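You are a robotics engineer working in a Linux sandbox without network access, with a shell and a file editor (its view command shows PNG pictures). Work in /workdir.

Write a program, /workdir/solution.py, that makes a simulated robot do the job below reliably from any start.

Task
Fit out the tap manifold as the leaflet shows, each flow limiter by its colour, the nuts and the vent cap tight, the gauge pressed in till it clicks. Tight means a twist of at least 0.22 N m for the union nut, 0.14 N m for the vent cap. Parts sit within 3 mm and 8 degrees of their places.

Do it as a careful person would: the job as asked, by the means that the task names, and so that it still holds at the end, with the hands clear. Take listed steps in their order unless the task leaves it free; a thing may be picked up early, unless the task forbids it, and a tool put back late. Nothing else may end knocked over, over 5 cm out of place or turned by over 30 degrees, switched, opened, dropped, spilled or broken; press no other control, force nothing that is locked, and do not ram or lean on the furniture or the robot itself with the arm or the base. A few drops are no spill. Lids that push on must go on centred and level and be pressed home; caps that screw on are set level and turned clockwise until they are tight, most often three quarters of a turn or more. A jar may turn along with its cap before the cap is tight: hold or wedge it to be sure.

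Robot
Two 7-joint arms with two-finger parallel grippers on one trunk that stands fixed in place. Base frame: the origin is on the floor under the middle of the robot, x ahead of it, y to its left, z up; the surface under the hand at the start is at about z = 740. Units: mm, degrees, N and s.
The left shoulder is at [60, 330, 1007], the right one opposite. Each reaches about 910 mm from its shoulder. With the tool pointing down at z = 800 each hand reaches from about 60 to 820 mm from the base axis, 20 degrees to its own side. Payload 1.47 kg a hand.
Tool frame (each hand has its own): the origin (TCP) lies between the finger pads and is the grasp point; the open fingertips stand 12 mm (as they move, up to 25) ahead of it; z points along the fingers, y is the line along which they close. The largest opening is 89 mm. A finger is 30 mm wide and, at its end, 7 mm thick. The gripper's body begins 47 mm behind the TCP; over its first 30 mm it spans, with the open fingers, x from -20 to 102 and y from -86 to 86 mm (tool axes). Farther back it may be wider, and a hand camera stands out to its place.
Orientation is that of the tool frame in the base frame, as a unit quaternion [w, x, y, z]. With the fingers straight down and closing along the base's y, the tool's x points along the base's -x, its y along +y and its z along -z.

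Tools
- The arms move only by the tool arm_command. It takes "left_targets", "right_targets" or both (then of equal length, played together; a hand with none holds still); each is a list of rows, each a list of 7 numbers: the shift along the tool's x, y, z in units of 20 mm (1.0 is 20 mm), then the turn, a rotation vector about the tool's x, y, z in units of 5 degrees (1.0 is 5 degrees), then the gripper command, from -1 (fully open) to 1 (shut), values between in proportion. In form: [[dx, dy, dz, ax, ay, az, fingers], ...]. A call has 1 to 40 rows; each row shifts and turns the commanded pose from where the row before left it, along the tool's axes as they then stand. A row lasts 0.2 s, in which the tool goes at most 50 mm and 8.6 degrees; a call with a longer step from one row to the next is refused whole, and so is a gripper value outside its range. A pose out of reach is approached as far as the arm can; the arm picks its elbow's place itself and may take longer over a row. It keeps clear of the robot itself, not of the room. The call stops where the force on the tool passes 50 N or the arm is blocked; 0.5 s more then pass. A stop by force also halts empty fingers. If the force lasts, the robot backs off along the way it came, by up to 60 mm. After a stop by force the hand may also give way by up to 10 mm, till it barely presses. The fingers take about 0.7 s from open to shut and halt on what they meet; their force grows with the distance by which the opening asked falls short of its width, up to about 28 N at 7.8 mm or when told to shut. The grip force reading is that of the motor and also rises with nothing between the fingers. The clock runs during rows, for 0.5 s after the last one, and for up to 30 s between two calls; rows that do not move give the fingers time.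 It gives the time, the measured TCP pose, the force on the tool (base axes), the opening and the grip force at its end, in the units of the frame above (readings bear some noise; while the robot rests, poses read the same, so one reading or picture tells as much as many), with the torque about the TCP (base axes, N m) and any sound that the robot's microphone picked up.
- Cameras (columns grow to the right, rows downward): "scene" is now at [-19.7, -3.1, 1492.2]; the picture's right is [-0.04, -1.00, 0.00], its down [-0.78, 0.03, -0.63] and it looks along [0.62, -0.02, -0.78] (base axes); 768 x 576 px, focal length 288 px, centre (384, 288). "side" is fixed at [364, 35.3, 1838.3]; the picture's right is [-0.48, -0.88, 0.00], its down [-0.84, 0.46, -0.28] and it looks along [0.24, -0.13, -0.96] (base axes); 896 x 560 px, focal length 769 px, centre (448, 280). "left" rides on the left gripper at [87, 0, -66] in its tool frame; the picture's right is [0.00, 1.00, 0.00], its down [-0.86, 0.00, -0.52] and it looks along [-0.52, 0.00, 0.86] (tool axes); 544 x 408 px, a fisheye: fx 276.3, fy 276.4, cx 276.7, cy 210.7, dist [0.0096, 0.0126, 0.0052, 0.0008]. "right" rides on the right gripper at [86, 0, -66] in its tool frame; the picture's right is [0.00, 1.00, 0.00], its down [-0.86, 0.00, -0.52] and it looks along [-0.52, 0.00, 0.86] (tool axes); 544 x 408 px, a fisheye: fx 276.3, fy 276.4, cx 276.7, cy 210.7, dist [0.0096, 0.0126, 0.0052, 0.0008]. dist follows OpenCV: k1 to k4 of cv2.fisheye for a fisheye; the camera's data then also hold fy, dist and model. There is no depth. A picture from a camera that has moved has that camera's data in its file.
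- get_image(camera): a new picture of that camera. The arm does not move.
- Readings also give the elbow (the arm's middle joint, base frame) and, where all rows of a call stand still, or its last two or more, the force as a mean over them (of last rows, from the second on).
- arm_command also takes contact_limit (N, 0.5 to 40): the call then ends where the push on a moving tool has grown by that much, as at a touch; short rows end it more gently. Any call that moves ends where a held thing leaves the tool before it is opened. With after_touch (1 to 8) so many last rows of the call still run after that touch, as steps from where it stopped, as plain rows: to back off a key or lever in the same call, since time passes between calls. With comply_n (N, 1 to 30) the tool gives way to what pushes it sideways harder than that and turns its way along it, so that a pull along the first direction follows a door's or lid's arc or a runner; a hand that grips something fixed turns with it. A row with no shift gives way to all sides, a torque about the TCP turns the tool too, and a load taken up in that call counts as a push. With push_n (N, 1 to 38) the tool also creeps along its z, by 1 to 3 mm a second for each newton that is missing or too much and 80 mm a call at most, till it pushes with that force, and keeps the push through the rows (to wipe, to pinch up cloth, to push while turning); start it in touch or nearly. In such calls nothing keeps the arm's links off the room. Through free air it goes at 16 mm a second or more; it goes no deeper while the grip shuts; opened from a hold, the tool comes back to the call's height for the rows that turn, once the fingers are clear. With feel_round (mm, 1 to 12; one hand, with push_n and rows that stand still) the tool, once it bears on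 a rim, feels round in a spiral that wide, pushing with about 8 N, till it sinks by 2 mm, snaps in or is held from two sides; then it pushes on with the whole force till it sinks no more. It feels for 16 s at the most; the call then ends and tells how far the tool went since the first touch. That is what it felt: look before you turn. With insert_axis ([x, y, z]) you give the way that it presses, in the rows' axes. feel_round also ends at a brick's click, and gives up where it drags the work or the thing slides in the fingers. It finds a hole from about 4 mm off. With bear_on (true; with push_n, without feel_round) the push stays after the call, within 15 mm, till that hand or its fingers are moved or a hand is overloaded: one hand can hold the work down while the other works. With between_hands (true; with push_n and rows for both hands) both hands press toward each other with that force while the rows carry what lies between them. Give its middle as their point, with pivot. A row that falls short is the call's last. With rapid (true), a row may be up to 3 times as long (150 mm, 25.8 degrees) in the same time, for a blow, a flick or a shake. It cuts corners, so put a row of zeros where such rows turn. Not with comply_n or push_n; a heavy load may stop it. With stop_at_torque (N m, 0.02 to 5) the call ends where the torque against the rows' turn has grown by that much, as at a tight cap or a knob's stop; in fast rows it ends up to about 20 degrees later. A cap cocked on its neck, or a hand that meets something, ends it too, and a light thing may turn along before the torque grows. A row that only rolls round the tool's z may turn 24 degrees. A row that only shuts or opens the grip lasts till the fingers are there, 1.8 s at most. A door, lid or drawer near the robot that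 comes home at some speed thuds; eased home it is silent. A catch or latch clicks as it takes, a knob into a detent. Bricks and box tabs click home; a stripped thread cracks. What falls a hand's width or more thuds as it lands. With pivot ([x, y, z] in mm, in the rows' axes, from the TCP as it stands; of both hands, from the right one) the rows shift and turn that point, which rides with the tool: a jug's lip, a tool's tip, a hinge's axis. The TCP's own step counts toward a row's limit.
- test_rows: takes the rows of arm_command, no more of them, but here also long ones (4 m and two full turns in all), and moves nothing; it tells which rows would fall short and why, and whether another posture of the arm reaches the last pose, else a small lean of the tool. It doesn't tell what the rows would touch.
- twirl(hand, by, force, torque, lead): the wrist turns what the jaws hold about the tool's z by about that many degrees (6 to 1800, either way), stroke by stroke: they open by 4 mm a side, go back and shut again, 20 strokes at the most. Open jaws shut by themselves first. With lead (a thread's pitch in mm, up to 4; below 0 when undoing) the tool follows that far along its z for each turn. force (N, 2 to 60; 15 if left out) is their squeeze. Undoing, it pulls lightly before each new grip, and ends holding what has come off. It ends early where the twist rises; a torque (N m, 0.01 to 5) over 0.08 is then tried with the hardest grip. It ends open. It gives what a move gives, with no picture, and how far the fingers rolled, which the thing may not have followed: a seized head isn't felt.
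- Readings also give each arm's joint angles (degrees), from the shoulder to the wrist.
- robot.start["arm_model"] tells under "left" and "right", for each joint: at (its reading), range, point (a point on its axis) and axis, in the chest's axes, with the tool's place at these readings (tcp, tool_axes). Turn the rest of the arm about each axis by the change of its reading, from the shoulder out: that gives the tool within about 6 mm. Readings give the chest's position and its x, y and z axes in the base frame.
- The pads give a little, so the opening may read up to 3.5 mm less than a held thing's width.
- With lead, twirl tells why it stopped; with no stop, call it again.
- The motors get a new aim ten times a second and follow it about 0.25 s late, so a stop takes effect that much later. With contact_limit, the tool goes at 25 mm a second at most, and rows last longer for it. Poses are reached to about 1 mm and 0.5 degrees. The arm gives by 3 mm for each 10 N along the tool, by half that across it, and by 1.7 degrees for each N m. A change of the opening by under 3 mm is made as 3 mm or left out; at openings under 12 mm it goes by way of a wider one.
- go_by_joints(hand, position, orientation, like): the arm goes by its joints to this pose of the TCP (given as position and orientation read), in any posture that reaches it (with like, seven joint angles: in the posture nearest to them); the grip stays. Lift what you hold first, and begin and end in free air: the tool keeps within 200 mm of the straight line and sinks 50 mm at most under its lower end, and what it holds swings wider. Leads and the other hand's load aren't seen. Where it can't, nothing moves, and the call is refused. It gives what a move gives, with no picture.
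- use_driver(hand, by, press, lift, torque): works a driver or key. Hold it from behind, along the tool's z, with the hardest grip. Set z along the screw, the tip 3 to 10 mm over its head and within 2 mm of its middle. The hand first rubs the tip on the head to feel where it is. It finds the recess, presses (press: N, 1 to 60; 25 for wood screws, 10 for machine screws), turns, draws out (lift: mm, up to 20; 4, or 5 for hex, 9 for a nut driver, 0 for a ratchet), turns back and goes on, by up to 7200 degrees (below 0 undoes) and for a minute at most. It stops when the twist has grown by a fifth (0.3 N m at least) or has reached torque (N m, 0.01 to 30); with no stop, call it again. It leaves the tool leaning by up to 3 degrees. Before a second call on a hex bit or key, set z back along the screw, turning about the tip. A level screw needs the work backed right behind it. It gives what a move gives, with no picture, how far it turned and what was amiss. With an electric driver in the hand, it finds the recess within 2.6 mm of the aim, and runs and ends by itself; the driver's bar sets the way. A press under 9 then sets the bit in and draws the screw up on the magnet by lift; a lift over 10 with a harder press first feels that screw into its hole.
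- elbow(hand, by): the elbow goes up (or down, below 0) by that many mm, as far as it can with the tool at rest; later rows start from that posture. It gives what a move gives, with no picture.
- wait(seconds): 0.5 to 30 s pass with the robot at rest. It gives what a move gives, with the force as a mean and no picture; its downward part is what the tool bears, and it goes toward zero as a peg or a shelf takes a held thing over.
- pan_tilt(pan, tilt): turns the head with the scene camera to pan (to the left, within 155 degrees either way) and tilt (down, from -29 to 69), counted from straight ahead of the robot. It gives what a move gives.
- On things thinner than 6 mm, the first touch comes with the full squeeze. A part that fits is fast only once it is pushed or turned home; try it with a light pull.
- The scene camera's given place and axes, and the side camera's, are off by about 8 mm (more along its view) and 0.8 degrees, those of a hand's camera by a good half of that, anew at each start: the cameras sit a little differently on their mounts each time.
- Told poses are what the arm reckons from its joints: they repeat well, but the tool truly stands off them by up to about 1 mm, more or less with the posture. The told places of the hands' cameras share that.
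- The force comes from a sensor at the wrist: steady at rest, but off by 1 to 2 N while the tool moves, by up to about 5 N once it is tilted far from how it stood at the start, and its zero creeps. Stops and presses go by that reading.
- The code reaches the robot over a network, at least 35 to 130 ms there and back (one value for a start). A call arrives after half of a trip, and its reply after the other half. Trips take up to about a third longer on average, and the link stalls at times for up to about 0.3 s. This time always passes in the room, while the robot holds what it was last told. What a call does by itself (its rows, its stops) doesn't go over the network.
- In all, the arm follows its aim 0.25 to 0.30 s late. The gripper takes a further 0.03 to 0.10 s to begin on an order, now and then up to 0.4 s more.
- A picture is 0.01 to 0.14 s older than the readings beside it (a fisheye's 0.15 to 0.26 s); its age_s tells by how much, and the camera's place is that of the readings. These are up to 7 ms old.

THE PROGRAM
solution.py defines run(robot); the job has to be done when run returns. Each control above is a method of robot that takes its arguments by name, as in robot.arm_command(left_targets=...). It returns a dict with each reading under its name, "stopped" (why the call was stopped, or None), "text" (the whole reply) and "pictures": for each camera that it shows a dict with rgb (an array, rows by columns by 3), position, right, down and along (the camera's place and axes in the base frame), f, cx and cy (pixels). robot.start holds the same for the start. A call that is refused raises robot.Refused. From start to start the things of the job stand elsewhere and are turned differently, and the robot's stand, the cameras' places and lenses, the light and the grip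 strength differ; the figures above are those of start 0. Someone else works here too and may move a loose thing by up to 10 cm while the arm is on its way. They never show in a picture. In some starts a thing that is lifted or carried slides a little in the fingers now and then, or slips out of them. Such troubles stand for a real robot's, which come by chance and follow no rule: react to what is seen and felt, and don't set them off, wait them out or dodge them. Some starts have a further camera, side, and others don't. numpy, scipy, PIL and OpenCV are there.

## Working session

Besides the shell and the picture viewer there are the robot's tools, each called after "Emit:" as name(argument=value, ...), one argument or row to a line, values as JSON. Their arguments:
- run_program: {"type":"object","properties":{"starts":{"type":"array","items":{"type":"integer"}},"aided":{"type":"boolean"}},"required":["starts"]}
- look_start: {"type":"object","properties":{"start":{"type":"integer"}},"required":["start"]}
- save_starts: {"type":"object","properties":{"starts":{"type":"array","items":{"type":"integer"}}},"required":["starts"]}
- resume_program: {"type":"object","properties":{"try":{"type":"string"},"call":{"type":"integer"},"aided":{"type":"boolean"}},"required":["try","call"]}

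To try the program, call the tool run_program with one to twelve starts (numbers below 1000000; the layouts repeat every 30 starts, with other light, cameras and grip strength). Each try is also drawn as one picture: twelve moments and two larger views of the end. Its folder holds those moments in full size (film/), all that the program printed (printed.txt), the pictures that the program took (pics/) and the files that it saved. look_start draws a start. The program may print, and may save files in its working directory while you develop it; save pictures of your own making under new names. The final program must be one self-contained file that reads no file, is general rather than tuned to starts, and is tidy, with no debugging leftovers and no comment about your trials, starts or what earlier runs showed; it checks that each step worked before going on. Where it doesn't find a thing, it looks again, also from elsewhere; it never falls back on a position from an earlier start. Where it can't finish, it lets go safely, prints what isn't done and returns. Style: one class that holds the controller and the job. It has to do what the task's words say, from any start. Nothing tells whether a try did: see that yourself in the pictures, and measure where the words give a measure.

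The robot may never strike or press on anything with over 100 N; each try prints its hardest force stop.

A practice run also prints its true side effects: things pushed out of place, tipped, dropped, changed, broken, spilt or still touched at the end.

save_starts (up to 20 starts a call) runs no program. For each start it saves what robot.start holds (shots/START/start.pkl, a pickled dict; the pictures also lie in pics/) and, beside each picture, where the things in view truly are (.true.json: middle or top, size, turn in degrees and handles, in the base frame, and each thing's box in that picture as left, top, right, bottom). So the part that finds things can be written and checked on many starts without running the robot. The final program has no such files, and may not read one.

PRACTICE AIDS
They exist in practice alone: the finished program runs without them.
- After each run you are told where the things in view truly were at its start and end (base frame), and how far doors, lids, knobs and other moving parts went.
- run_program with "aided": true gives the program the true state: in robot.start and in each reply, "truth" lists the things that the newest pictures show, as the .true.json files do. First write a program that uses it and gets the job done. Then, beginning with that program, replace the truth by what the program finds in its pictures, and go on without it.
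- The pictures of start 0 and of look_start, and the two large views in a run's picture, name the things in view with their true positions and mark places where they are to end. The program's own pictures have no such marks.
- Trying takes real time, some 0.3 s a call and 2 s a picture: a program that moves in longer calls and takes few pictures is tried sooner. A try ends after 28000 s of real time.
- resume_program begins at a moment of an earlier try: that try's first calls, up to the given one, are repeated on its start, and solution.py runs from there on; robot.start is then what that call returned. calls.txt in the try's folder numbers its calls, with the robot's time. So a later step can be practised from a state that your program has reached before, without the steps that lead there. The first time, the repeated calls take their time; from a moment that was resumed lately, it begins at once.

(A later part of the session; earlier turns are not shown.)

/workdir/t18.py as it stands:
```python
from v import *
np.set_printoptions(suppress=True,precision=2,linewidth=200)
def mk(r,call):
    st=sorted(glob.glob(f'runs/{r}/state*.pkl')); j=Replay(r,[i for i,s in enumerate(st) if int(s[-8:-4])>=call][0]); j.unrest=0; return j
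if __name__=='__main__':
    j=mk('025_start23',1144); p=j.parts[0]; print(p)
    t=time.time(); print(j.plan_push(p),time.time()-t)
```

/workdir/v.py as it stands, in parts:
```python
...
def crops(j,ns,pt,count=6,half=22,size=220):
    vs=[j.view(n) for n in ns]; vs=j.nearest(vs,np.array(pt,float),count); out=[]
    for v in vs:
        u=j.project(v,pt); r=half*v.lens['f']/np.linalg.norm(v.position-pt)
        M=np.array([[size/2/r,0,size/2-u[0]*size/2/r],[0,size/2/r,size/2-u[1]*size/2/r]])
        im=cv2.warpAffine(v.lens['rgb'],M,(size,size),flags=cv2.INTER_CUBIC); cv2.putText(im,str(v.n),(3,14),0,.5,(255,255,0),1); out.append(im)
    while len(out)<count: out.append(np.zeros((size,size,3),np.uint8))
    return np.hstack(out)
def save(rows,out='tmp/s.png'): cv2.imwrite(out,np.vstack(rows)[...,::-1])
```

Emit:
run_program(
  starts=[88,89,90,91,92,153,154,155],
  aided=true,
)

```text
start 88: the program ran to its end; ended at 2781 s after 1916 calls; force stops 0; side effects: none; picture: runs/050_start88/film.png
truly, at the start (base frame, mm): mesh strainer middle [548.0, 320.0, 750.0], turned -153.0 degrees; green flow limiter middle [460.0, -53.0, 748.0], turned 111.0 degrees; hose tail middle [636.0, 111.0, 760.0], turned 68.0 degrees; mesh strainer middle [649.0, -19.0, 750.0], turned -151.0 degrees; orange flow limiter middle [610.0, -289.0, 748.0], turned 0.0 degrees; hose tail middle [547.0, 251.0, 760.0], turned -94.0 degrees; mesh strainer middle [606.0, 219.0, 750.0], turned -147.0 degrees; blue flow limiter middle [605.0, -210.0, 748.0], turned -79.0 degrees; hose tail middle [697.0, 368.0, 760.0], turned -81.0 degrees; mesh strainer middle [658.0, 236.0, 750.0], turned -158.0 degrees; green flow limiter middle [634.0, -323.0, 748.0],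 turned -110.0 degrees; hose tail middle [589.0, -156.0, 760.0], turned 151.0 degrees; union nut middle [625.0, -95.0, 752.0], turned 143.0 degrees; union nut middle [517.0, -56.0, 752.0], turned -130.0 degrees; union nut middle [654.0, -236.0, 752.0], turned -96.0 degrees; union nut middle [609.0, -384.0, 752.0], turned -152.0 degrees
truly, at the end (base frame, mm): mesh strainer middle [736.0, 109.0, 801.0], turned -162.0 degrees; green flow limiter middle [736.0, -88.0, 819.0], turned 97.0 degrees; hose tail middle [735.0, -23.0, 838.0], turned 55.0 degrees; mesh strainer middle [736.0, -88.0, 801.0], turned -163.0 degrees; orange flow limiter middle [736.0, 43.0, 819.0], turned 37.0 degrees; hose tail middle [737.0, 44.0, 838.0], turned -105.0 degrees; mesh strainer middle [736.0, -23.0, 801.0], turned -172.0 degrees; blue flow limiter middle [736.0, -23.0, 819.0], turned -68.0 degrees; hose tail middle [735.0, 109.0, 838.0], turned -125.0 degrees; mesh strainer middle [736.0, 43.0, 801.0], turned -163.0 degrees; green flow limiter middle [735.0, 109.0, 819.0], turned -135.0 degrees; hose tail middle [736.0, -89.0, 838.0], turned 151.0 degrees; union nut middle [736.0, 43.0, 821.0], turned 156.0 degrees; union nut middle [736.0, -23.0, 821.0], turned -179.0 degrees; union nut middle [736.0, 109.0, 821.0], turned -44.0 degrees; union nut middle [736.0, -89.0, 821.0], turned -148.0 degrees
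Setback: the strainer slipped in the fingers
Setback: the green slipped in the fingers
Setback: the tail slipped in the fingers
Setback: the nut slipped in the fingers
Setback: the nut slipped in the fingers
Setback: the nut slipped in the fingers
Setback: the gauge slipped in the fingers
Setback: the gauge slipped in the fingers
The manifold is fitted out.

start 89: the program ran to its end; ended at 2678 s after 1870 calls; force stops 0; side effects: none; picture: runs/050_start89/film.png
truly, at the start (base frame, mm): mesh strainer middle [561.0, 123.0, 750.0], turned 108.0 degrees; green flow limiter middle [574.0, -95.0, 748.0], turned -1.0 degrees; hose tail middle [570.0, 178.0, 760.0], turned -172.0 degrees; mesh strainer middle [605.0, 241.0, 750.0], turned -28.0 degrees; orange flow limiter middle [386.0, -166.0, 748.0], turned 136.0 degrees; hose tail middle [508.0, 218.0, 760.0], turned -71.0 degrees; mesh strainer middle [482.0, 269.0, 750.0], turned -94.0 degrees; blue flow limiter middle [423.0, -119.0, 748.0], turned -124.0 degrees; hose tail middle [514.0, 43.0, 760.0], turned 37.0 degrees; mesh strainer middle [791.0, 54.0, 750.0], turned -81.0 degrees; green flow limiter middle [459.0, -119.0, 748.0], turned -98.0 degrees; hose tail middle [469.0, -31.0, 760.0], turned -13.0 degrees; union nut middle [573.0, 59.0, 752.0], turned -152.0 degrees; union nut middle [587.0, -30.0, 752.0], turned 114.0 degrees; union nut middle [583.0, -178.0, 752.0], turned -73.0 degrees; union nut middle [582.0, -273.0, 752.0], turned -118.0 degrees
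truly, at the end (base frame, mm): mesh strainer middle [686.0, -23.0, 801.0], turned 88.0 degrees; green flow limiter middle [686.0, 109.0, 819.0], turned -100.0 degrees; hose tail middle [686.0, -24.0, 838.0], turned 172.0 degrees; mesh strainer middle [686.0, 43.0, 801.0], turned -50.0 degrees; orange flow limiter middle [686.0, 43.0, 819.0], turned 168.0 degrees; hose tail middle [685.0, 109.0, 838.0], turned -75.0 degrees; mesh strainer middle [686.0, 109.0, 801.0], turned -90.0 degrees; blue flow limiter middle [686.0, -23.0, 819.0], turned -128.0 degrees; hose tail middle [686.0, 43.0, 838.0], turned 26.0 degrees; mesh strainer middle [686.0, -89.0, 801.0], turned -140.0 degrees; hose tail middle [686.0, -89.0, 838.0], turned -29.0 degrees; union nut middle [686.0, 109.0, 821.0], turned -141.0 degrees; union nut middle [686.0, 43.0, 821.0], turned 70.0 degrees; union nut middle [686.0, -23.0, 821.0], turned -111.0 degrees; union nut middle [686.0, -89.0, 821.0], turned -116.0 degrees; pressure gauge middle [686.0, 175.0, 813.0], turned -102.0 degrees
Setback: the strainer slipped in the fingers
Setback: the green slipped in the fingers
Setback: the fingers did not get hold of the green
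Setback: the tail slipped in the fingers
Setback: the nut slipped in the fingers
Setback: the fingers did not get hold of the nut
Setback: the nut is not as it was
Setback: the gauge slipped in the fingers
Setback: the fingers did not get hold of the gauge
Setback: the cap slipped in the fingers
The manifold is fitted out.

start 90: the program ran to its end; ended at 2847 s after 1954 calls; force stops 0; side effects: none; picture: runs/050_start90/film.png
truly, at the start (base frame, mm): mesh strainer middle [586.0, -69.0, 750.0], turned 119.0 degrees; green flow limiter middle [485.0, -173.0, 748.0], turned 85.0 degrees; hose tail middle [754.0, 160.0, 760.0], turned -25.0 degrees; mesh strainer middle [594.0, -207.0, 750.0], turned 133.0 degrees; orange flow limiter middle [432.0, -389.0, 748.0], turned 29.0 degrees; hose tail middle [432.0, 67.0, 760.0], turned 142.0 degrees; mesh strainer middle [767.0, 5.0, 750.0], turned -124.0 degrees; blue flow limiter middle [384.0, -225.0, 748.0], turned -61.0 degrees; hose tail middle [581.0, 284.0, 760.0], turned 44.0 degrees; mesh strainer middle [592.0, 29.0, 750.0], turned -68.0 degrees; green flow limiter middle [500.0, -375.0, 748.0], turned -174.0 degrees; hose tail middle [495.0, 56.0, 760.0], turned -52.0 degrees; union nut middle [586.0, -118.0, 752.0], turned -61.0 degrees; union nut middle [578.0, -252.0, 752.0], turned 178.0 degrees; union nut middle [585.0, -338.0, 752.0], turned 165.0 degrees; union nut middle [691.0, -440.0, 752.0], turned -161.0 degrees
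truly, at the end (base frame, mm): mesh strainer middle [686.0, -123.0, 801.0], turned 90.0 degrees; green flow limiter middle [686.0, 9.0, 819.0], turned 108.0 degrees; hose tail middle [686.0, -189.0, 838.0], turned 150.0 degrees; mesh strainer middle [686.0, -189.0, 801.0], turned 79.0 degrees; orange flow limiter middle [686.0, -56.0, 819.0], turned 60.0 degrees; hose tail middle [685.0, -56.0, 838.0], turned 122.0 degrees; mesh strainer middle [686.0, -57.0, 801.0], turned 97.0 degrees; blue flow limiter middle [686.0, -123.0, 819.0], turned -60.0 degrees; hose tail middle [685.0, 9.0, 838.0], turned 8.0 degrees; mesh strainer middle [686.0, 9.0, 801.0], turned 112.0 degrees; green flow limiter middle [686.0, -189.0, 819.0], turned 136.0 degrees; hose tail middle [686.0, -122.0, 838.0], turned -78.0 degrees; union nut middle [686.0, -57.0, 821.0], turned -52.0 degrees; union nut middle [686.0, -123.0, 821.0], turned -173.0 degrees; union nut middle [686.0, -189.0, 821.0], turned 167.0 degrees; union nut middle [686.0, 9.0, 821.0], turned 18.0 degrees
Setback: the fingers did not get hold of the strainer
Setback: the strainer slipped in the fingers
Setback: the fingers did not get hold of the strainer
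Setback: the strainer is not as it was
Setback: the green slipped in the fingers
Setback: the tail slipped in the fingers
Setback: the fingers did not get hold of the tail
Setback: the nut slipped in the fingers
Setback: the gauge slipped in the fingers
Setback: the left hand did not get through
Setback: the cap did not go in
Setback: the cap did not sit at its place
The manifold is fitted out.

start 91: the program ran to its end; ended at 2625 s after 1775 calls; force stops 0; side effects: none; picture: runs/050_start91/film.png
truly, at the start (base frame, mm): mesh strainer middle [603.0, 45.0, 750.0], turned -102.0 degrees; green flow limiter middle [457.0, -144.0, 748.0], turned 142.0 degrees; hose tail middle [614.0, 374.0, 760.0], turned -95.0 degrees; mesh strainer middle [781.0, 414.0, 750.0], turned -51.0 degrees; orange flow limiter middle [630.0, -372.0, 748.0], turned -50.0 degrees; hose tail middle [458.0, 355.0, 760.0], turned 39.0 degrees; mesh strainer middle [739.0, 232.0, 750.0], turned 13.0 degrees; blue flow limiter middle [454.0, -103.0, 748.0], turned 99.0 degrees; hose tail middle [571.0, 360.0, 760.0], turned -89.0 degrees; mesh strainer middle [554.0, 263.0, 750.0], turned -176.0 degrees; green flow limiter middle [513.0, -174.0, 748.0], turned -15.0 degrees; hose tail middle [524.0, 66.0, 760.0], turned 30.0 degrees; union nut middle [543.0, -45.0, 752.0], turned -174.0 degrees; union nut middle [583.0, -148.0, 752.0], turned 173.0 degrees; union nut middle [698.0, -279.0, 752.0], turned -18.0 degrees; union nut middle [570.0, -213.0, 752.0], turned -96.0 degrees
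truly, at the end (base frame, mm): mesh strainer middle [686.0, -89.0, 801.0], turned -126.0 degrees; green flow limiter middle [687.0, 109.0, 819.0], turned 170.0 degrees; hose tail middle [685.0, -23.0, 838.0], turned -121.0 degrees; mesh strainer middle [686.0, 109.0, 801.0], turned -106.0 degrees; orange flow limiter middle [686.0, 43.0, 819.0], turned -92.0 degrees; hose tail middle [685.0, 43.0, 838.0], turned 10.0 degrees; mesh strainer middle [686.0, -23.0, 801.0], turned -61.0 degrees; blue flow limiter middle [685.0, -23.0, 819.0], turned 86.0 degrees; hose tail middle [687.0, 109.0, 838.0], turned -125.0 degrees; mesh strainer middle [686.0, 43.0, 801.0], turned 163.0 degrees; green flow limiter middle [686.0, -89.0, 819.0], turned 1.0 degrees; hose tail middle [686.0, -89.0, 838.0], turned 10.0 degrees; union nut middle [686.0, 109.0, 821.0], turned -175.0 degrees; union nut middle [686.0, 43.0, 821.0], turned 152.0 degrees; union nut middle [686.0, -89.0, 821.0], turned -17.0 degrees; union nut middle [686.0, -23.0, 821.0], turned -96.0 degrees
Setback: the strainer slipped in the fingers
Setback: the orange slipped in the fingers
Setback: the blue is not as it was
Setback: the tail slipped in the fingers
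Setback: the nut slipped in the fingers
Setback: the nut slipped in the fingers
Setback: the gauge slipped in the fingers
Setback: the cap slipped in the fingers
Setback: the fingers did not get hold of the cap
Setback: the left hand did not get through
The manifold is fitted out.

start 92: the program ran to its end; ended at 2918 s after 1961 calls; force stops 0; side effects: none; picture: runs/050_start92/film.png
truly, at the start (base frame, mm): mesh strainer middle [573.0, 203.0, 750.0], turned -109.0 degrees; green flow limiter middle [515.0, -168.0, 748.0], turned 128.0 degrees; hose tail middle [550.0, 64.0, 760.0], turned -85.0 degrees; mesh strainer middle [407.0, 99.0, 750.0], turned 165.0 degrees; orange flow limiter middle [578.0, -341.0, 748.0], turned -147.0 degrees; hose tail middle [351.0, 302.0, 760.0], turned 50.0 degrees; mesh strainer middle [454.0, -12.0, 750.0], turned 5.0 degrees; blue flow limiter middle [512.0, -127.0, 748.0], turned -107.0 degrees; hose tail middle [749.0, 264.0, 760.0], turned 75.0 degrees; mesh strainer middle [416.0, 1.0, 750.0], turned -135.0 degrees; green flow limiter middle [653.0, -300.0, 748.0], turned 67.0 degrees; hose tail middle [597.0, -39.0, 760.0], turned -174.0 degrees; union nut middle [538.0, -53.0, 752.0], turned -90.0 degrees; union nut middle [593.0, -165.0, 752.0], turned -55.0 degrees; union nut middle [685.0, -357.0, 752.0], turned 159.0 degrees; union nut middle [674.0, -437.0, 752.0], turned -47.0 degrees
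truly, at the end (base frame, mm): mesh strainer middle [686.0, 109.0, 801.0], turned -125.0 degrees; green flow limiter middle [686.0, 109.0, 819.0], turned 154.0 degrees; hose tail middle [685.0, -23.0, 838.0], turned -86.0 degrees; mesh strainer middle [685.0, 43.0, 801.0], turned 126.0 degrees; orange flow limiter middle [686.0, 43.0, 819.0], turned -115.0 degrees; hose tail middle [686.0, 109.0, 838.0], turned 36.0 degrees; mesh strainer middle [686.0, -89.0, 801.0], turned 8.0 degrees; blue flow limiter middle [686.0, -23.0, 819.0], turned -89.0 degrees; hose tail middle [686.0, 43.0, 838.0], turned 30.0 degrees; mesh strainer middle [686.0, -23.0, 801.0], turned -159.0 degrees; green flow limiter middle [686.0, -89.0, 819.0], turned 39.0 degrees; hose tail middle [686.0, -88.0, 838.0], turned -178.0 degrees; union nut middle [686.0, -23.0, 821.0], turned -83.0 degrees; union nut middle [686.0, 43.0, 821.0], turned -143.0 degrees; union nut middle [686.0, 109.0, 821.0], turned 62.0 degrees; union nut middle [686.0, -89.0, 821.0], turned -48.0 degrees
Setback: the strainer slipped in the fingers
Setback: the fingers did not get hold of the strainer
Setback: the green slipped in the fingers
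Setback: the tail slipped in the fingers
Setback: the nut slipped in the fingers
Setback: the fingers did not get hold of the nut
Setback: the nut slipped in the fingers
Setback: the gauge slipped in the fingers
Setback: the fingers did not get hold of the gauge
Setback: what looked like a loose gauge does not lift
Setback: the cap slipped in the fingers
The manifold is fitted out.

start 153: the program ran to its end; ended at 1484 s after 950 calls; force stops 0; side effects: none; picture: runs/050_start153/film.png
truly, at the start (base frame, mm): mesh strainer middle [596.0, 316.0, 750.0], turned 48.0 degrees; green flow limiter middle [451.0, -175.0, 748.0], turned -18.0 degrees; hose tail middle [598.0, 102.0, 760.0], turned 151.0 degrees; mesh strainer middle [600.0, -29.0, 750.0], turned -47.0 degrees; orange flow limiter middle [635.0, -292.0, 748.0], turned -6.0 degrees; hose tail middle [455.0, 8.0, 760.0], turned 22.0 degrees; mesh strainer middle [510.0, 120.0, 750.0], turned -136.0 degrees; blue flow limiter middle [510.0, -223.0, 748.0], turned -13.0 degrees; hose tail middle [768.0, 48.0, 760.0], turned -74.0 degrees; mesh strainer middle [597.0, -120.0, 750.0], turned -157.0 degrees; green flow limiter middle [587.0, -310.0, 748.0], turned 94.0 degrees; hose tail middle [764.0, -141.0, 760.0], turned 76.0 degrees; union nut middle [531.0, -130.0, 752.0], turned -58.0 degrees; union nut middle [585.0, -199.0, 752.0], turned -111.0 degrees; union nut middle [681.0, -299.0, 752.0], turned -88.0 degrees; union nut middle [738.0, -444.0, 752.0], turned -105.0 degrees
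truly, at the end (base frame, mm): mesh strainer middle [686.0, 59.0, 801.0], turned 55.0 degrees; green flow limiter middle [686.0, 59.0, 819.0], turned 11.0 degrees; hose tail middle [598.0, 102.0, 760.0], turned 151.0 degrees; mesh strainer middle [686.0, -72.0, 801.0], turned 126.0 degrees; orange flow limiter middle [686.0, -7.0, 819.0], turned 111.0 degrees; hose tail middle [455.0, 8.0, 760.0], turned 22.0 degrees; mesh strainer middle [686.0, -7.0, 801.0], turned -154.0 degrees; blue flow limiter middle [686.0, -72.0, 819.0], turned -5.0 degrees; hose tail middle [717.0, 38.0, 768.0], turned -88.0 degrees; mesh strainer middle [686.0, -139.0, 801.0], turned -164.0 degrees; green flow limiter middle [686.0, -138.0, 819.0], turned 109.0 degrees; hose tail middle [686.0, -138.0, 838.0], turned 64.0 degrees; union nut middle [531.0, -130.0, 752.0], turned -58.0 degrees; union nut middle [585.0, -199.0, 752.0], turned -111.0 degrees; union nut middle [681.0, -299.0, 752.0], turned -88.0 degrees; union nut middle [738.0, -444.0, 752.0], turned -105.0 degrees
Setback: the strainer slipped in the fingers
Setback: the fingers did not get hold of the strainer
Setback: the orange slipped in the fingers
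Setback: the fingers did not get hold of the orange
Setback: the tail slipped in the fingers
Setback: the left hand did not get through
Setback: the left hand did not get through
Setback: the left hand did not get through
Setback: the left hand did not get through
Setback: the left hand did not get through
Setback: the left hand did not get through
Setback: the left hand did not get through
Setback: the left hand did not get through
Setback: the left hand did not get through
Setback: the left hand did not get through
Setback: the left hand did not get through
Setback: the left hand did not get through
Setback: the left hand did not get through
Setback: the left hand did not get through
Setback: the left hand did not get through
Setback: the left hand did not get through
Setback: the left hand did not get through
Setback: the left hand did not get through
Setback: the left hand did not get through
Setback: the left hand did not get through
Setback: the left hand did not get through
Setback: the left hand did not get through
Setback: the left hand did not get through
Setback: the left hand did not get through
Setback: the left hand did not get through
Setback: the left hand did not get through
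Setback: the left hand did not get through
Setback: the left hand did not get through
Setback: the left hand did not get through
Setback: the left hand did not get through
Not done: tail at tap 1, tail at tap 2, tail at tap 3, nut at tap 1, nut at tap 2, nut at tap 3, nut at tap 4, gauge at the gauge port, cap at the vent

start 154: the program ran to its end; ended at 3035 s after 2013 calls; force stops 0; side effects: none; picture: runs/050_start154/film.png
truly, at the start (base frame, mm): mesh strainer middle [743.0, 107.0, 750.0], turned -41.0 degrees; green flow limiter middle [420.0, 3.0, 748.0], turned 18.0 degrees; hose tail middle [606.0, -23.0, 760.0], turned -93.0 degrees; mesh strainer middle [621.0, 46.0, 750.0], turned -88.0 degrees; orange flow limiter middle [418.0, -192.0, 748.0], turned 160.0 degrees; hose tail middle [531.0, 363.0, 760.0], turned -25.0 degrees; mesh strainer middle [572.0, 204.0, 750.0], turned 21.0 degrees; blue flow limiter middle [506.0, -75.0, 748.0], turned -115.0 degrees; hose tail middle [543.0, 266.0, 760.0], turned -108.0 degrees; mesh strainer middle [583.0, 27.0, 750.0], turned 49.0 degrees; green flow limiter middle [448.0, -106.0, 748.0], turned 75.0 degrees; hose tail middle [774.0, 59.0, 760.0], turned 24.0 degrees; union nut middle [513.0, 66.0, 752.0], turned 38.0 degrees; union nut middle [554.0, -87.0, 752.0], turned 167.0 degrees; union nut middle [551.0, -188.0, 752.0], turned 120.0 degrees; union nut middle [557.0, -276.0, 752.0], turned 58.0 degrees
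truly, at the end (base frame, mm): mesh strainer middle [686.0, 93.0, 801.0], turned 72.0 degrees; green flow limiter middle [686.0, 159.0, 819.0], turned 43.0 degrees; hose tail middle [686.0, -39.0, 838.0], turned -97.0 degrees; mesh strainer middle [687.0, 27.0, 801.0], turned -125.0 degrees; orange flow limiter middle [686.0, 93.0, 819.0], turned -166.0 degrees; hose tail middle [686.0, 160.0, 838.0], turned -47.0 degrees; mesh strainer middle [686.0, 159.0, 801.0], turned 10.0 degrees; blue flow limiter middle [686.0, 27.0, 819.0], turned -61.0 degrees; hose tail middle [685.0, 94.0, 838.0], turned -122.0 degrees; mesh strainer middle [686.0, -39.0, 801.0], turned 36.0 degrees; green flow limiter middle [686.0, -39.0, 819.0], turned 69.0 degrees; hose tail middle [687.0, 27.0, 838.0], turned 19.0 degrees; union nut middle [686.0, 159.0, 821.0], turned 49.0 degrees; union nut middle [686.0, 27.0, 821.0], turned 155.0 degrees; union nut middle [686.0, -39.0, 821.0], turned 125.0 degrees; union nut middle [686.0, 93.0, 821.0], turned 68.0 degrees
Setback: the strainer slipped in the fingers
Setback: the fingers did not get hold of the strainer
Setback: the blue slipped in the fingers
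Setback: the blue did not sit at its place
Setback: the fingers did not get hold of the blue
Setback: the fingers did not get hold of the blue
Setback: the tail slipped in the fingers
Setback: the fingers did not get hold of the tail
Setback: the nut slipped in the fingers
Setback: the nut is not as it was
Setback: the gauge slipped in the fingers
The manifold is fitted out.

start 155: the program ran to its end; ended at 1399 s after 1159 calls; force stops 0; side effects: none; picture: runs/050_start155/film.png
truly, at the start (base frame, mm): mesh strainer middle [608.0, 170.0, 750.0], turned 126.0 degrees; green flow limiter middle [503.0, -1.0, 748.0], turned 23.0 degrees; hose tail middle [469.0, 377.0, 760.0], turned -112.0 degrees; mesh strainer middle [438.0, 137.0, 750.0], turned -91.0 degrees; orange flow limiter middle [614.0, -320.0, 748.0], turned -144.0 degrees; hose tail middle [536.0, 354.0, 760.0], turned -65.0 degrees; mesh strainer middle [759.0, 170.0, 750.0], turned -139.0 degrees; blue flow limiter middle [515.0, -67.0, 748.0], turned -68.0 degrees; hose tail middle [617.0, 372.0, 760.0], turned 26.0 degrees; mesh strainer middle [793.0, 247.0, 750.0], turned 28.0 degrees; green flow limiter middle [534.0, -254.0, 748.0], turned 24.0 degrees; hose tail middle [519.0, 129.0, 760.0], turned 151.0 degrees; union nut middle [582.0, 51.0, 752.0], turned 148.0 degrees; union nut middle [585.0, -47.0, 752.0], turned 24.0 degrees; union nut middle [648.0, -191.0, 752.0], turned -68.0 degrees; union nut middle [677.0, -330.0, 752.0], turned 26.0 degrees
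truly, at the end (base frame, mm): mesh strainer middle [686.0, 93.0, 801.0], turned 126.0 degrees; green flow limiter middle [503.0, -1.0, 748.0], turned 23.0 degrees; hose tail middle [469.0, 377.0, 760.0], turned -112.0 degrees; mesh strainer middle [686.0, -39.0, 801.0], turned -122.0 degrees; orange flow limiter middle [614.0, -320.0, 748.0], turned -144.0 degrees; hose tail middle [536.0, 354.0, 760.0], turned -65.0 degrees; mesh strainer middle [686.0, 27.0, 801.0], turned 134.0 degrees; blue flow limiter middle [515.0, -67.0, 748.0], turned -68.0 degrees; hose tail middle [617.0, 372.0, 760.0], turned 26.0 degrees; mesh strainer middle [689.0, 202.0, 800.0], turned 29.0 degrees; green flow limiter middle [534.0, -254.0, 748.0], turned 24.0 degrees; hose tail middle [519.0, 129.0, 760.0], turned 151.0 degrees; union nut middle [582.0, 51.0, 752.0], turned 148.0 degrees; union nut middle [585.0, -47.0, 752.0], turned 24.0 degrees; union nut middle [648.0, -191.0, 752.0], turned -68.0 degrees; union nut middle [677.0, -330.0, 752.0], turned 26.0 degrees
Setback: the strainer slipped in the fingers
Setback: the fingers did not get hold of the strainer
Setback: the fingers did not get hold of the strainer
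Not done: strainer at tap 1, green at tap 1, orange at tap 2, blue at tap 3, green at tap 4, tail at tap 1, tail at tap 2, tail at tap 3, tail at tap 4, nut at tap 1, nut at tap 2, nut at tap 3, nut at tap 4, gauge at the gauge port, cap at the vent
```

```bash
cd /workdir; grep -n "did not get through" runs/050_start153/log.txt | head -3; N=$(grep -n "did not get through" runs/050_start153/log.txt | head -1 | cut -d: -f1); sed -n "$((N-14)),$((N+16))p" runs/050_start153/log.txt | cut -c1-330; for s in 90 91; do N=$(grep -n "did not get through" runs/050_start$s/log.txt | head -1 | cut -d: -f1); sed -n "$((N-5)),$((N+1))p" runs/050_start$s/log.txt | cut -c1-330; done
```

```text
270:#732         SETBACK grip the left hand did not get through
271:#732       SETBACK turn_over the left hand did not get through
272:#732     SETBACK relay the left hand did not get through
#723     lead [ 684.2 -138.2  820. ] -> True [ 682.7 -138.7  865.6] e[ 0.5 -0.4 -0.2] F[0.1, 0.0, -0.1] T[-0.01, 0.01, 0.03] op11.9 
#723   ENTERED right tail [ 0.1 -0.5  0. ] calls 5 drift [-0.6  0.   0. ]
#723   release
#725 secure
#728   sits tail 4 {cost=0.27 hand=right tilt=15 yaw=15.04 goal_yaw=4.99} -> True
#728 install {kind=tail foot=[717.1  38.8 747. ] axis=[0. 0. 1.] score=0.38} 2
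#728   plan_carry {kind=tail foot=[717.1  38.8 747. ] axis=[0. 0. 1.] score=0.38} 2 -> {cost=inf}
#728   relay {kind=tail foot=[717.1  38.8 747. ] axis=[0. 0. 1.] score=0.38}
#728     plan_carry {kind=tail foot=[717.1  38.8 747. ] axis=[0. 0. 1.] score=0.38} -> {cost=inf}
#728     turn_over {kind=tail foot=[717.1  38.8 747. ] axis=[0. 0. 1.] score=0.38}
#728       plan_turn {kind=tail foot=[717.1  38.8 747. ] axis=[0. 0. 1.] score=0.38} -> (left {kind=tail foot=[-17.6  -0.   38.9] axis=[ 0.2  0.  -1. ] width=12 slack=0 tilt=10.00 attitude=R position=[727.6  38.8 788.4] way=[1. 0. 1.] cost=6.15})
#730       grip left {kind=tail foot=[717.1  38.8 747. ] axis=[0. 0. 1.] score=0.38} [727.6  38.8 788.4] R 12 10.00 [1. 0. 1.] 0
#731         move left [772.6  38.8 833.4] R -> False [765.1  46.8 834.6] e[0. 0. 0.] F[0.5, 0.0, -0.4] T[0.01, 0.08, 0.01] op21.8 
#732         move left [772.6  38.8 833.4] R -> False [764.9  46.4 833.7] e[0. 0. 0.] F[0.8, 0.3, -0.6] T[-0.01, 0.14, 0.0] op21.8 
#732         SETBACK grip the left hand did not get through
#732       SETBACK turn_over the left hand did not get through
#732     SETBACK relay the left hand did not get through
#732   SETBACK install the left hand did not get through
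#732 get_clear the left hand did not get through
#735 install {kind=tail foot=[717.1  38.8 747. ] axis=[0. 0. 1.] score=0.38} 2
#735   plan_carry {kind=tail foot=[717.1  38.8 747. ] axis=[0. 0. 1.] score=0.38} 2 -> {cost=inf}
#735   relay {kind=tail foot=[717.1  38.8 747. ] axis=[0. 0. 1.] score=0.38}
#735     plan_carry {kind=tail foot=[717.1  38.8 747. ] axis=[0. 0. 1.] score=0.38} -> {cost=inf}
#735     turn_over {kind=tail foot=[717.1  38.8 747. ] axis=[0. 0. 1.] score=0.38}
#735       plan_turn {kind=tail foot=[717.1  38.8 747. ] axis=[0. 0. 1.] score=0.38} -> (left {kind=tail foot=[-17.6  -0.   38.9] axis=[ 0.2  0.  -1. ] width=12 slack=0 tilt=10.00 attitude=R position=[727.6  38.8 788.4] way=[1. 0. 1.] cost=6.15})
#737       grip left {kind=tail foot=[717.1  38.8 747. ] axis=[0. 0. 1.] score=0.38} [727.6  38.8 788.4] R 12 10.00 [1. 0. 1.] 0
#738         move left [772.6  38.8 833.4] R -> False [765.3  47.2 833.7] e[0. 0. 0.] F[0.9, 0.2, -0.5] T[-0.02, 0.13, 0.01] op21.8 
#739         move left [772.6  38.8 833.4] R -> False [765.2  45.9 833.2] e[0. 0. 0.] F[0.7, 0.0, -0.5] T[0.01, 0.1, 0.0] op21.8 
#739         SETBACK grip the left hand did not get through
#739       SETBACK turn_over the left hand did not get through
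#739     SETBACK relay the left hand did not get through
#1619 stock 6753 missing () cap[ 790.3 -329.6]0.77 gau[810.7 182.4]0.50
#1619 turn_over {kind=gauge foot=[810.7 182.4 782. ] axis=[-0. -0. -1.] score=0.50}
#1619   plan_turn {kind=gauge foot=[810.7 182.4 782. ] axis=[-0. -0. -1.] score=0.50} -> (left {kind=gauge foot=[10.   0.  -6.9] axis=[-0.6  0.   0.8] width=43.91 slack=1.91 tilt=40 attitude=R position=[809.1 185.2 770.3] way=[0. 0. 1.] cost=3.44})
#1620   grip left {kind=gauge foot=[810.7 182.4 782. ] axis=[-0. -0. -1.] score=0.50} [809.1 185.2 770.3] R 43.91 40 [0. 0. 1.] 1.91
#1623     move left [809.1 185.2 815.3] R -> False [810.7 184.9 820. ] e[0. 0. 0.] F[0.8, -0.1, 0.0] T[-0.01, 0.08, -0.03] op54.0 
#1623     SETBACK grip the left hand did not get through
#1623   SETBACK turn_over the left hand did not get through
#1687     lead [ 685.6 -154.7  803. ] -> False [ 683.  -150.6  839.1] e[0. 0. 0.] F[0.0, 0.0, 0.5] T[0.0, 0.03, 0.05] op26.4 STOP the force on the tool changed by as much as was asked; the commanded 
#1688     swing left [ 685.6 -154.7  804. ] -30 -> True [ 685.2 -149.7  839.2] e[-0.2  0.1  0.4] F[7.8, -6.3, -1.6] T[-0.11, -0.01, 0.1] op26.4 
#1688     release
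#1690 secure
#1691   move left [ 685.  -149.5  897.8] R -> False [ 682.9 -147.6  861.6] e[0. 0. 0.] F[0.2, 0.1, 0.3] T[0.0, 0.02, 0.02] op36.4 
#1691   SETBACK secure the left hand did not get through
#1691 get_clear the left hand did not get through
```

```bash
cd /workdir && grep -E "FORCED|ODD|EXAMINED|SETBACK grip|search|find_strays" runs/050_start155/log.txt | cut -c1-200 | head -24; python - <<'P'
from t18 import *
j=mk('050_start155',200); import re
ns=[n for n in range(34,80)]
save([crops(j,ns,(689,202,800),count=6,half=45,size=300)])
P
```

```text
#124     FORCED DROP
#128 search 0.18
#202   find_strays L24 strainer 0.18 -> L14
#207   EXAMINED strainer v61-61 False [899.7 297.1 748. ] az 119 el 0
#231 search 0.18
#305   find_strays L24 strainer 0.18 -> L15
#310   EXAMINED strainer v90-90 False [571.4 548.1 748. ] az 80 el 0
#332 search 0.18
#406   find_strays L24 strainer 0.18 -> L10
#426 search 0.18
#501   find_strays L24 strainer 0.18 -> L9
#506   EXAMINED strainer v147-147 False [905.7 303.6 748. ] az 119 el 0
#506 search 0.12
#581   find_strays L24 strainer 0.12 -> L13
#586   EXAMINED strainer v172-172 False [911.4 310.9 748. ] az 59 el 0
#591   EXAMINED strainer v173-173 False [563.4 559.7 748. ] az 0 el 0
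#611   EXAMINED strainer v174-177 True [655.1  93.5 757. ] az -180 el -90
#621     SETBACK grip the fingers did not get hold of the strainer
#624 search 0.18
#701   find_strays L24 strainer 0.18 -> L8
#701 search 0.12
#775   find_strays L24 strainer 0.12 -> L9
#793   EXAMINED strainer v226-229 True [653.6 166.3 755. ] az 40 el 0
#800     SETBACK grip the fingers did not get hold of the strainer
```

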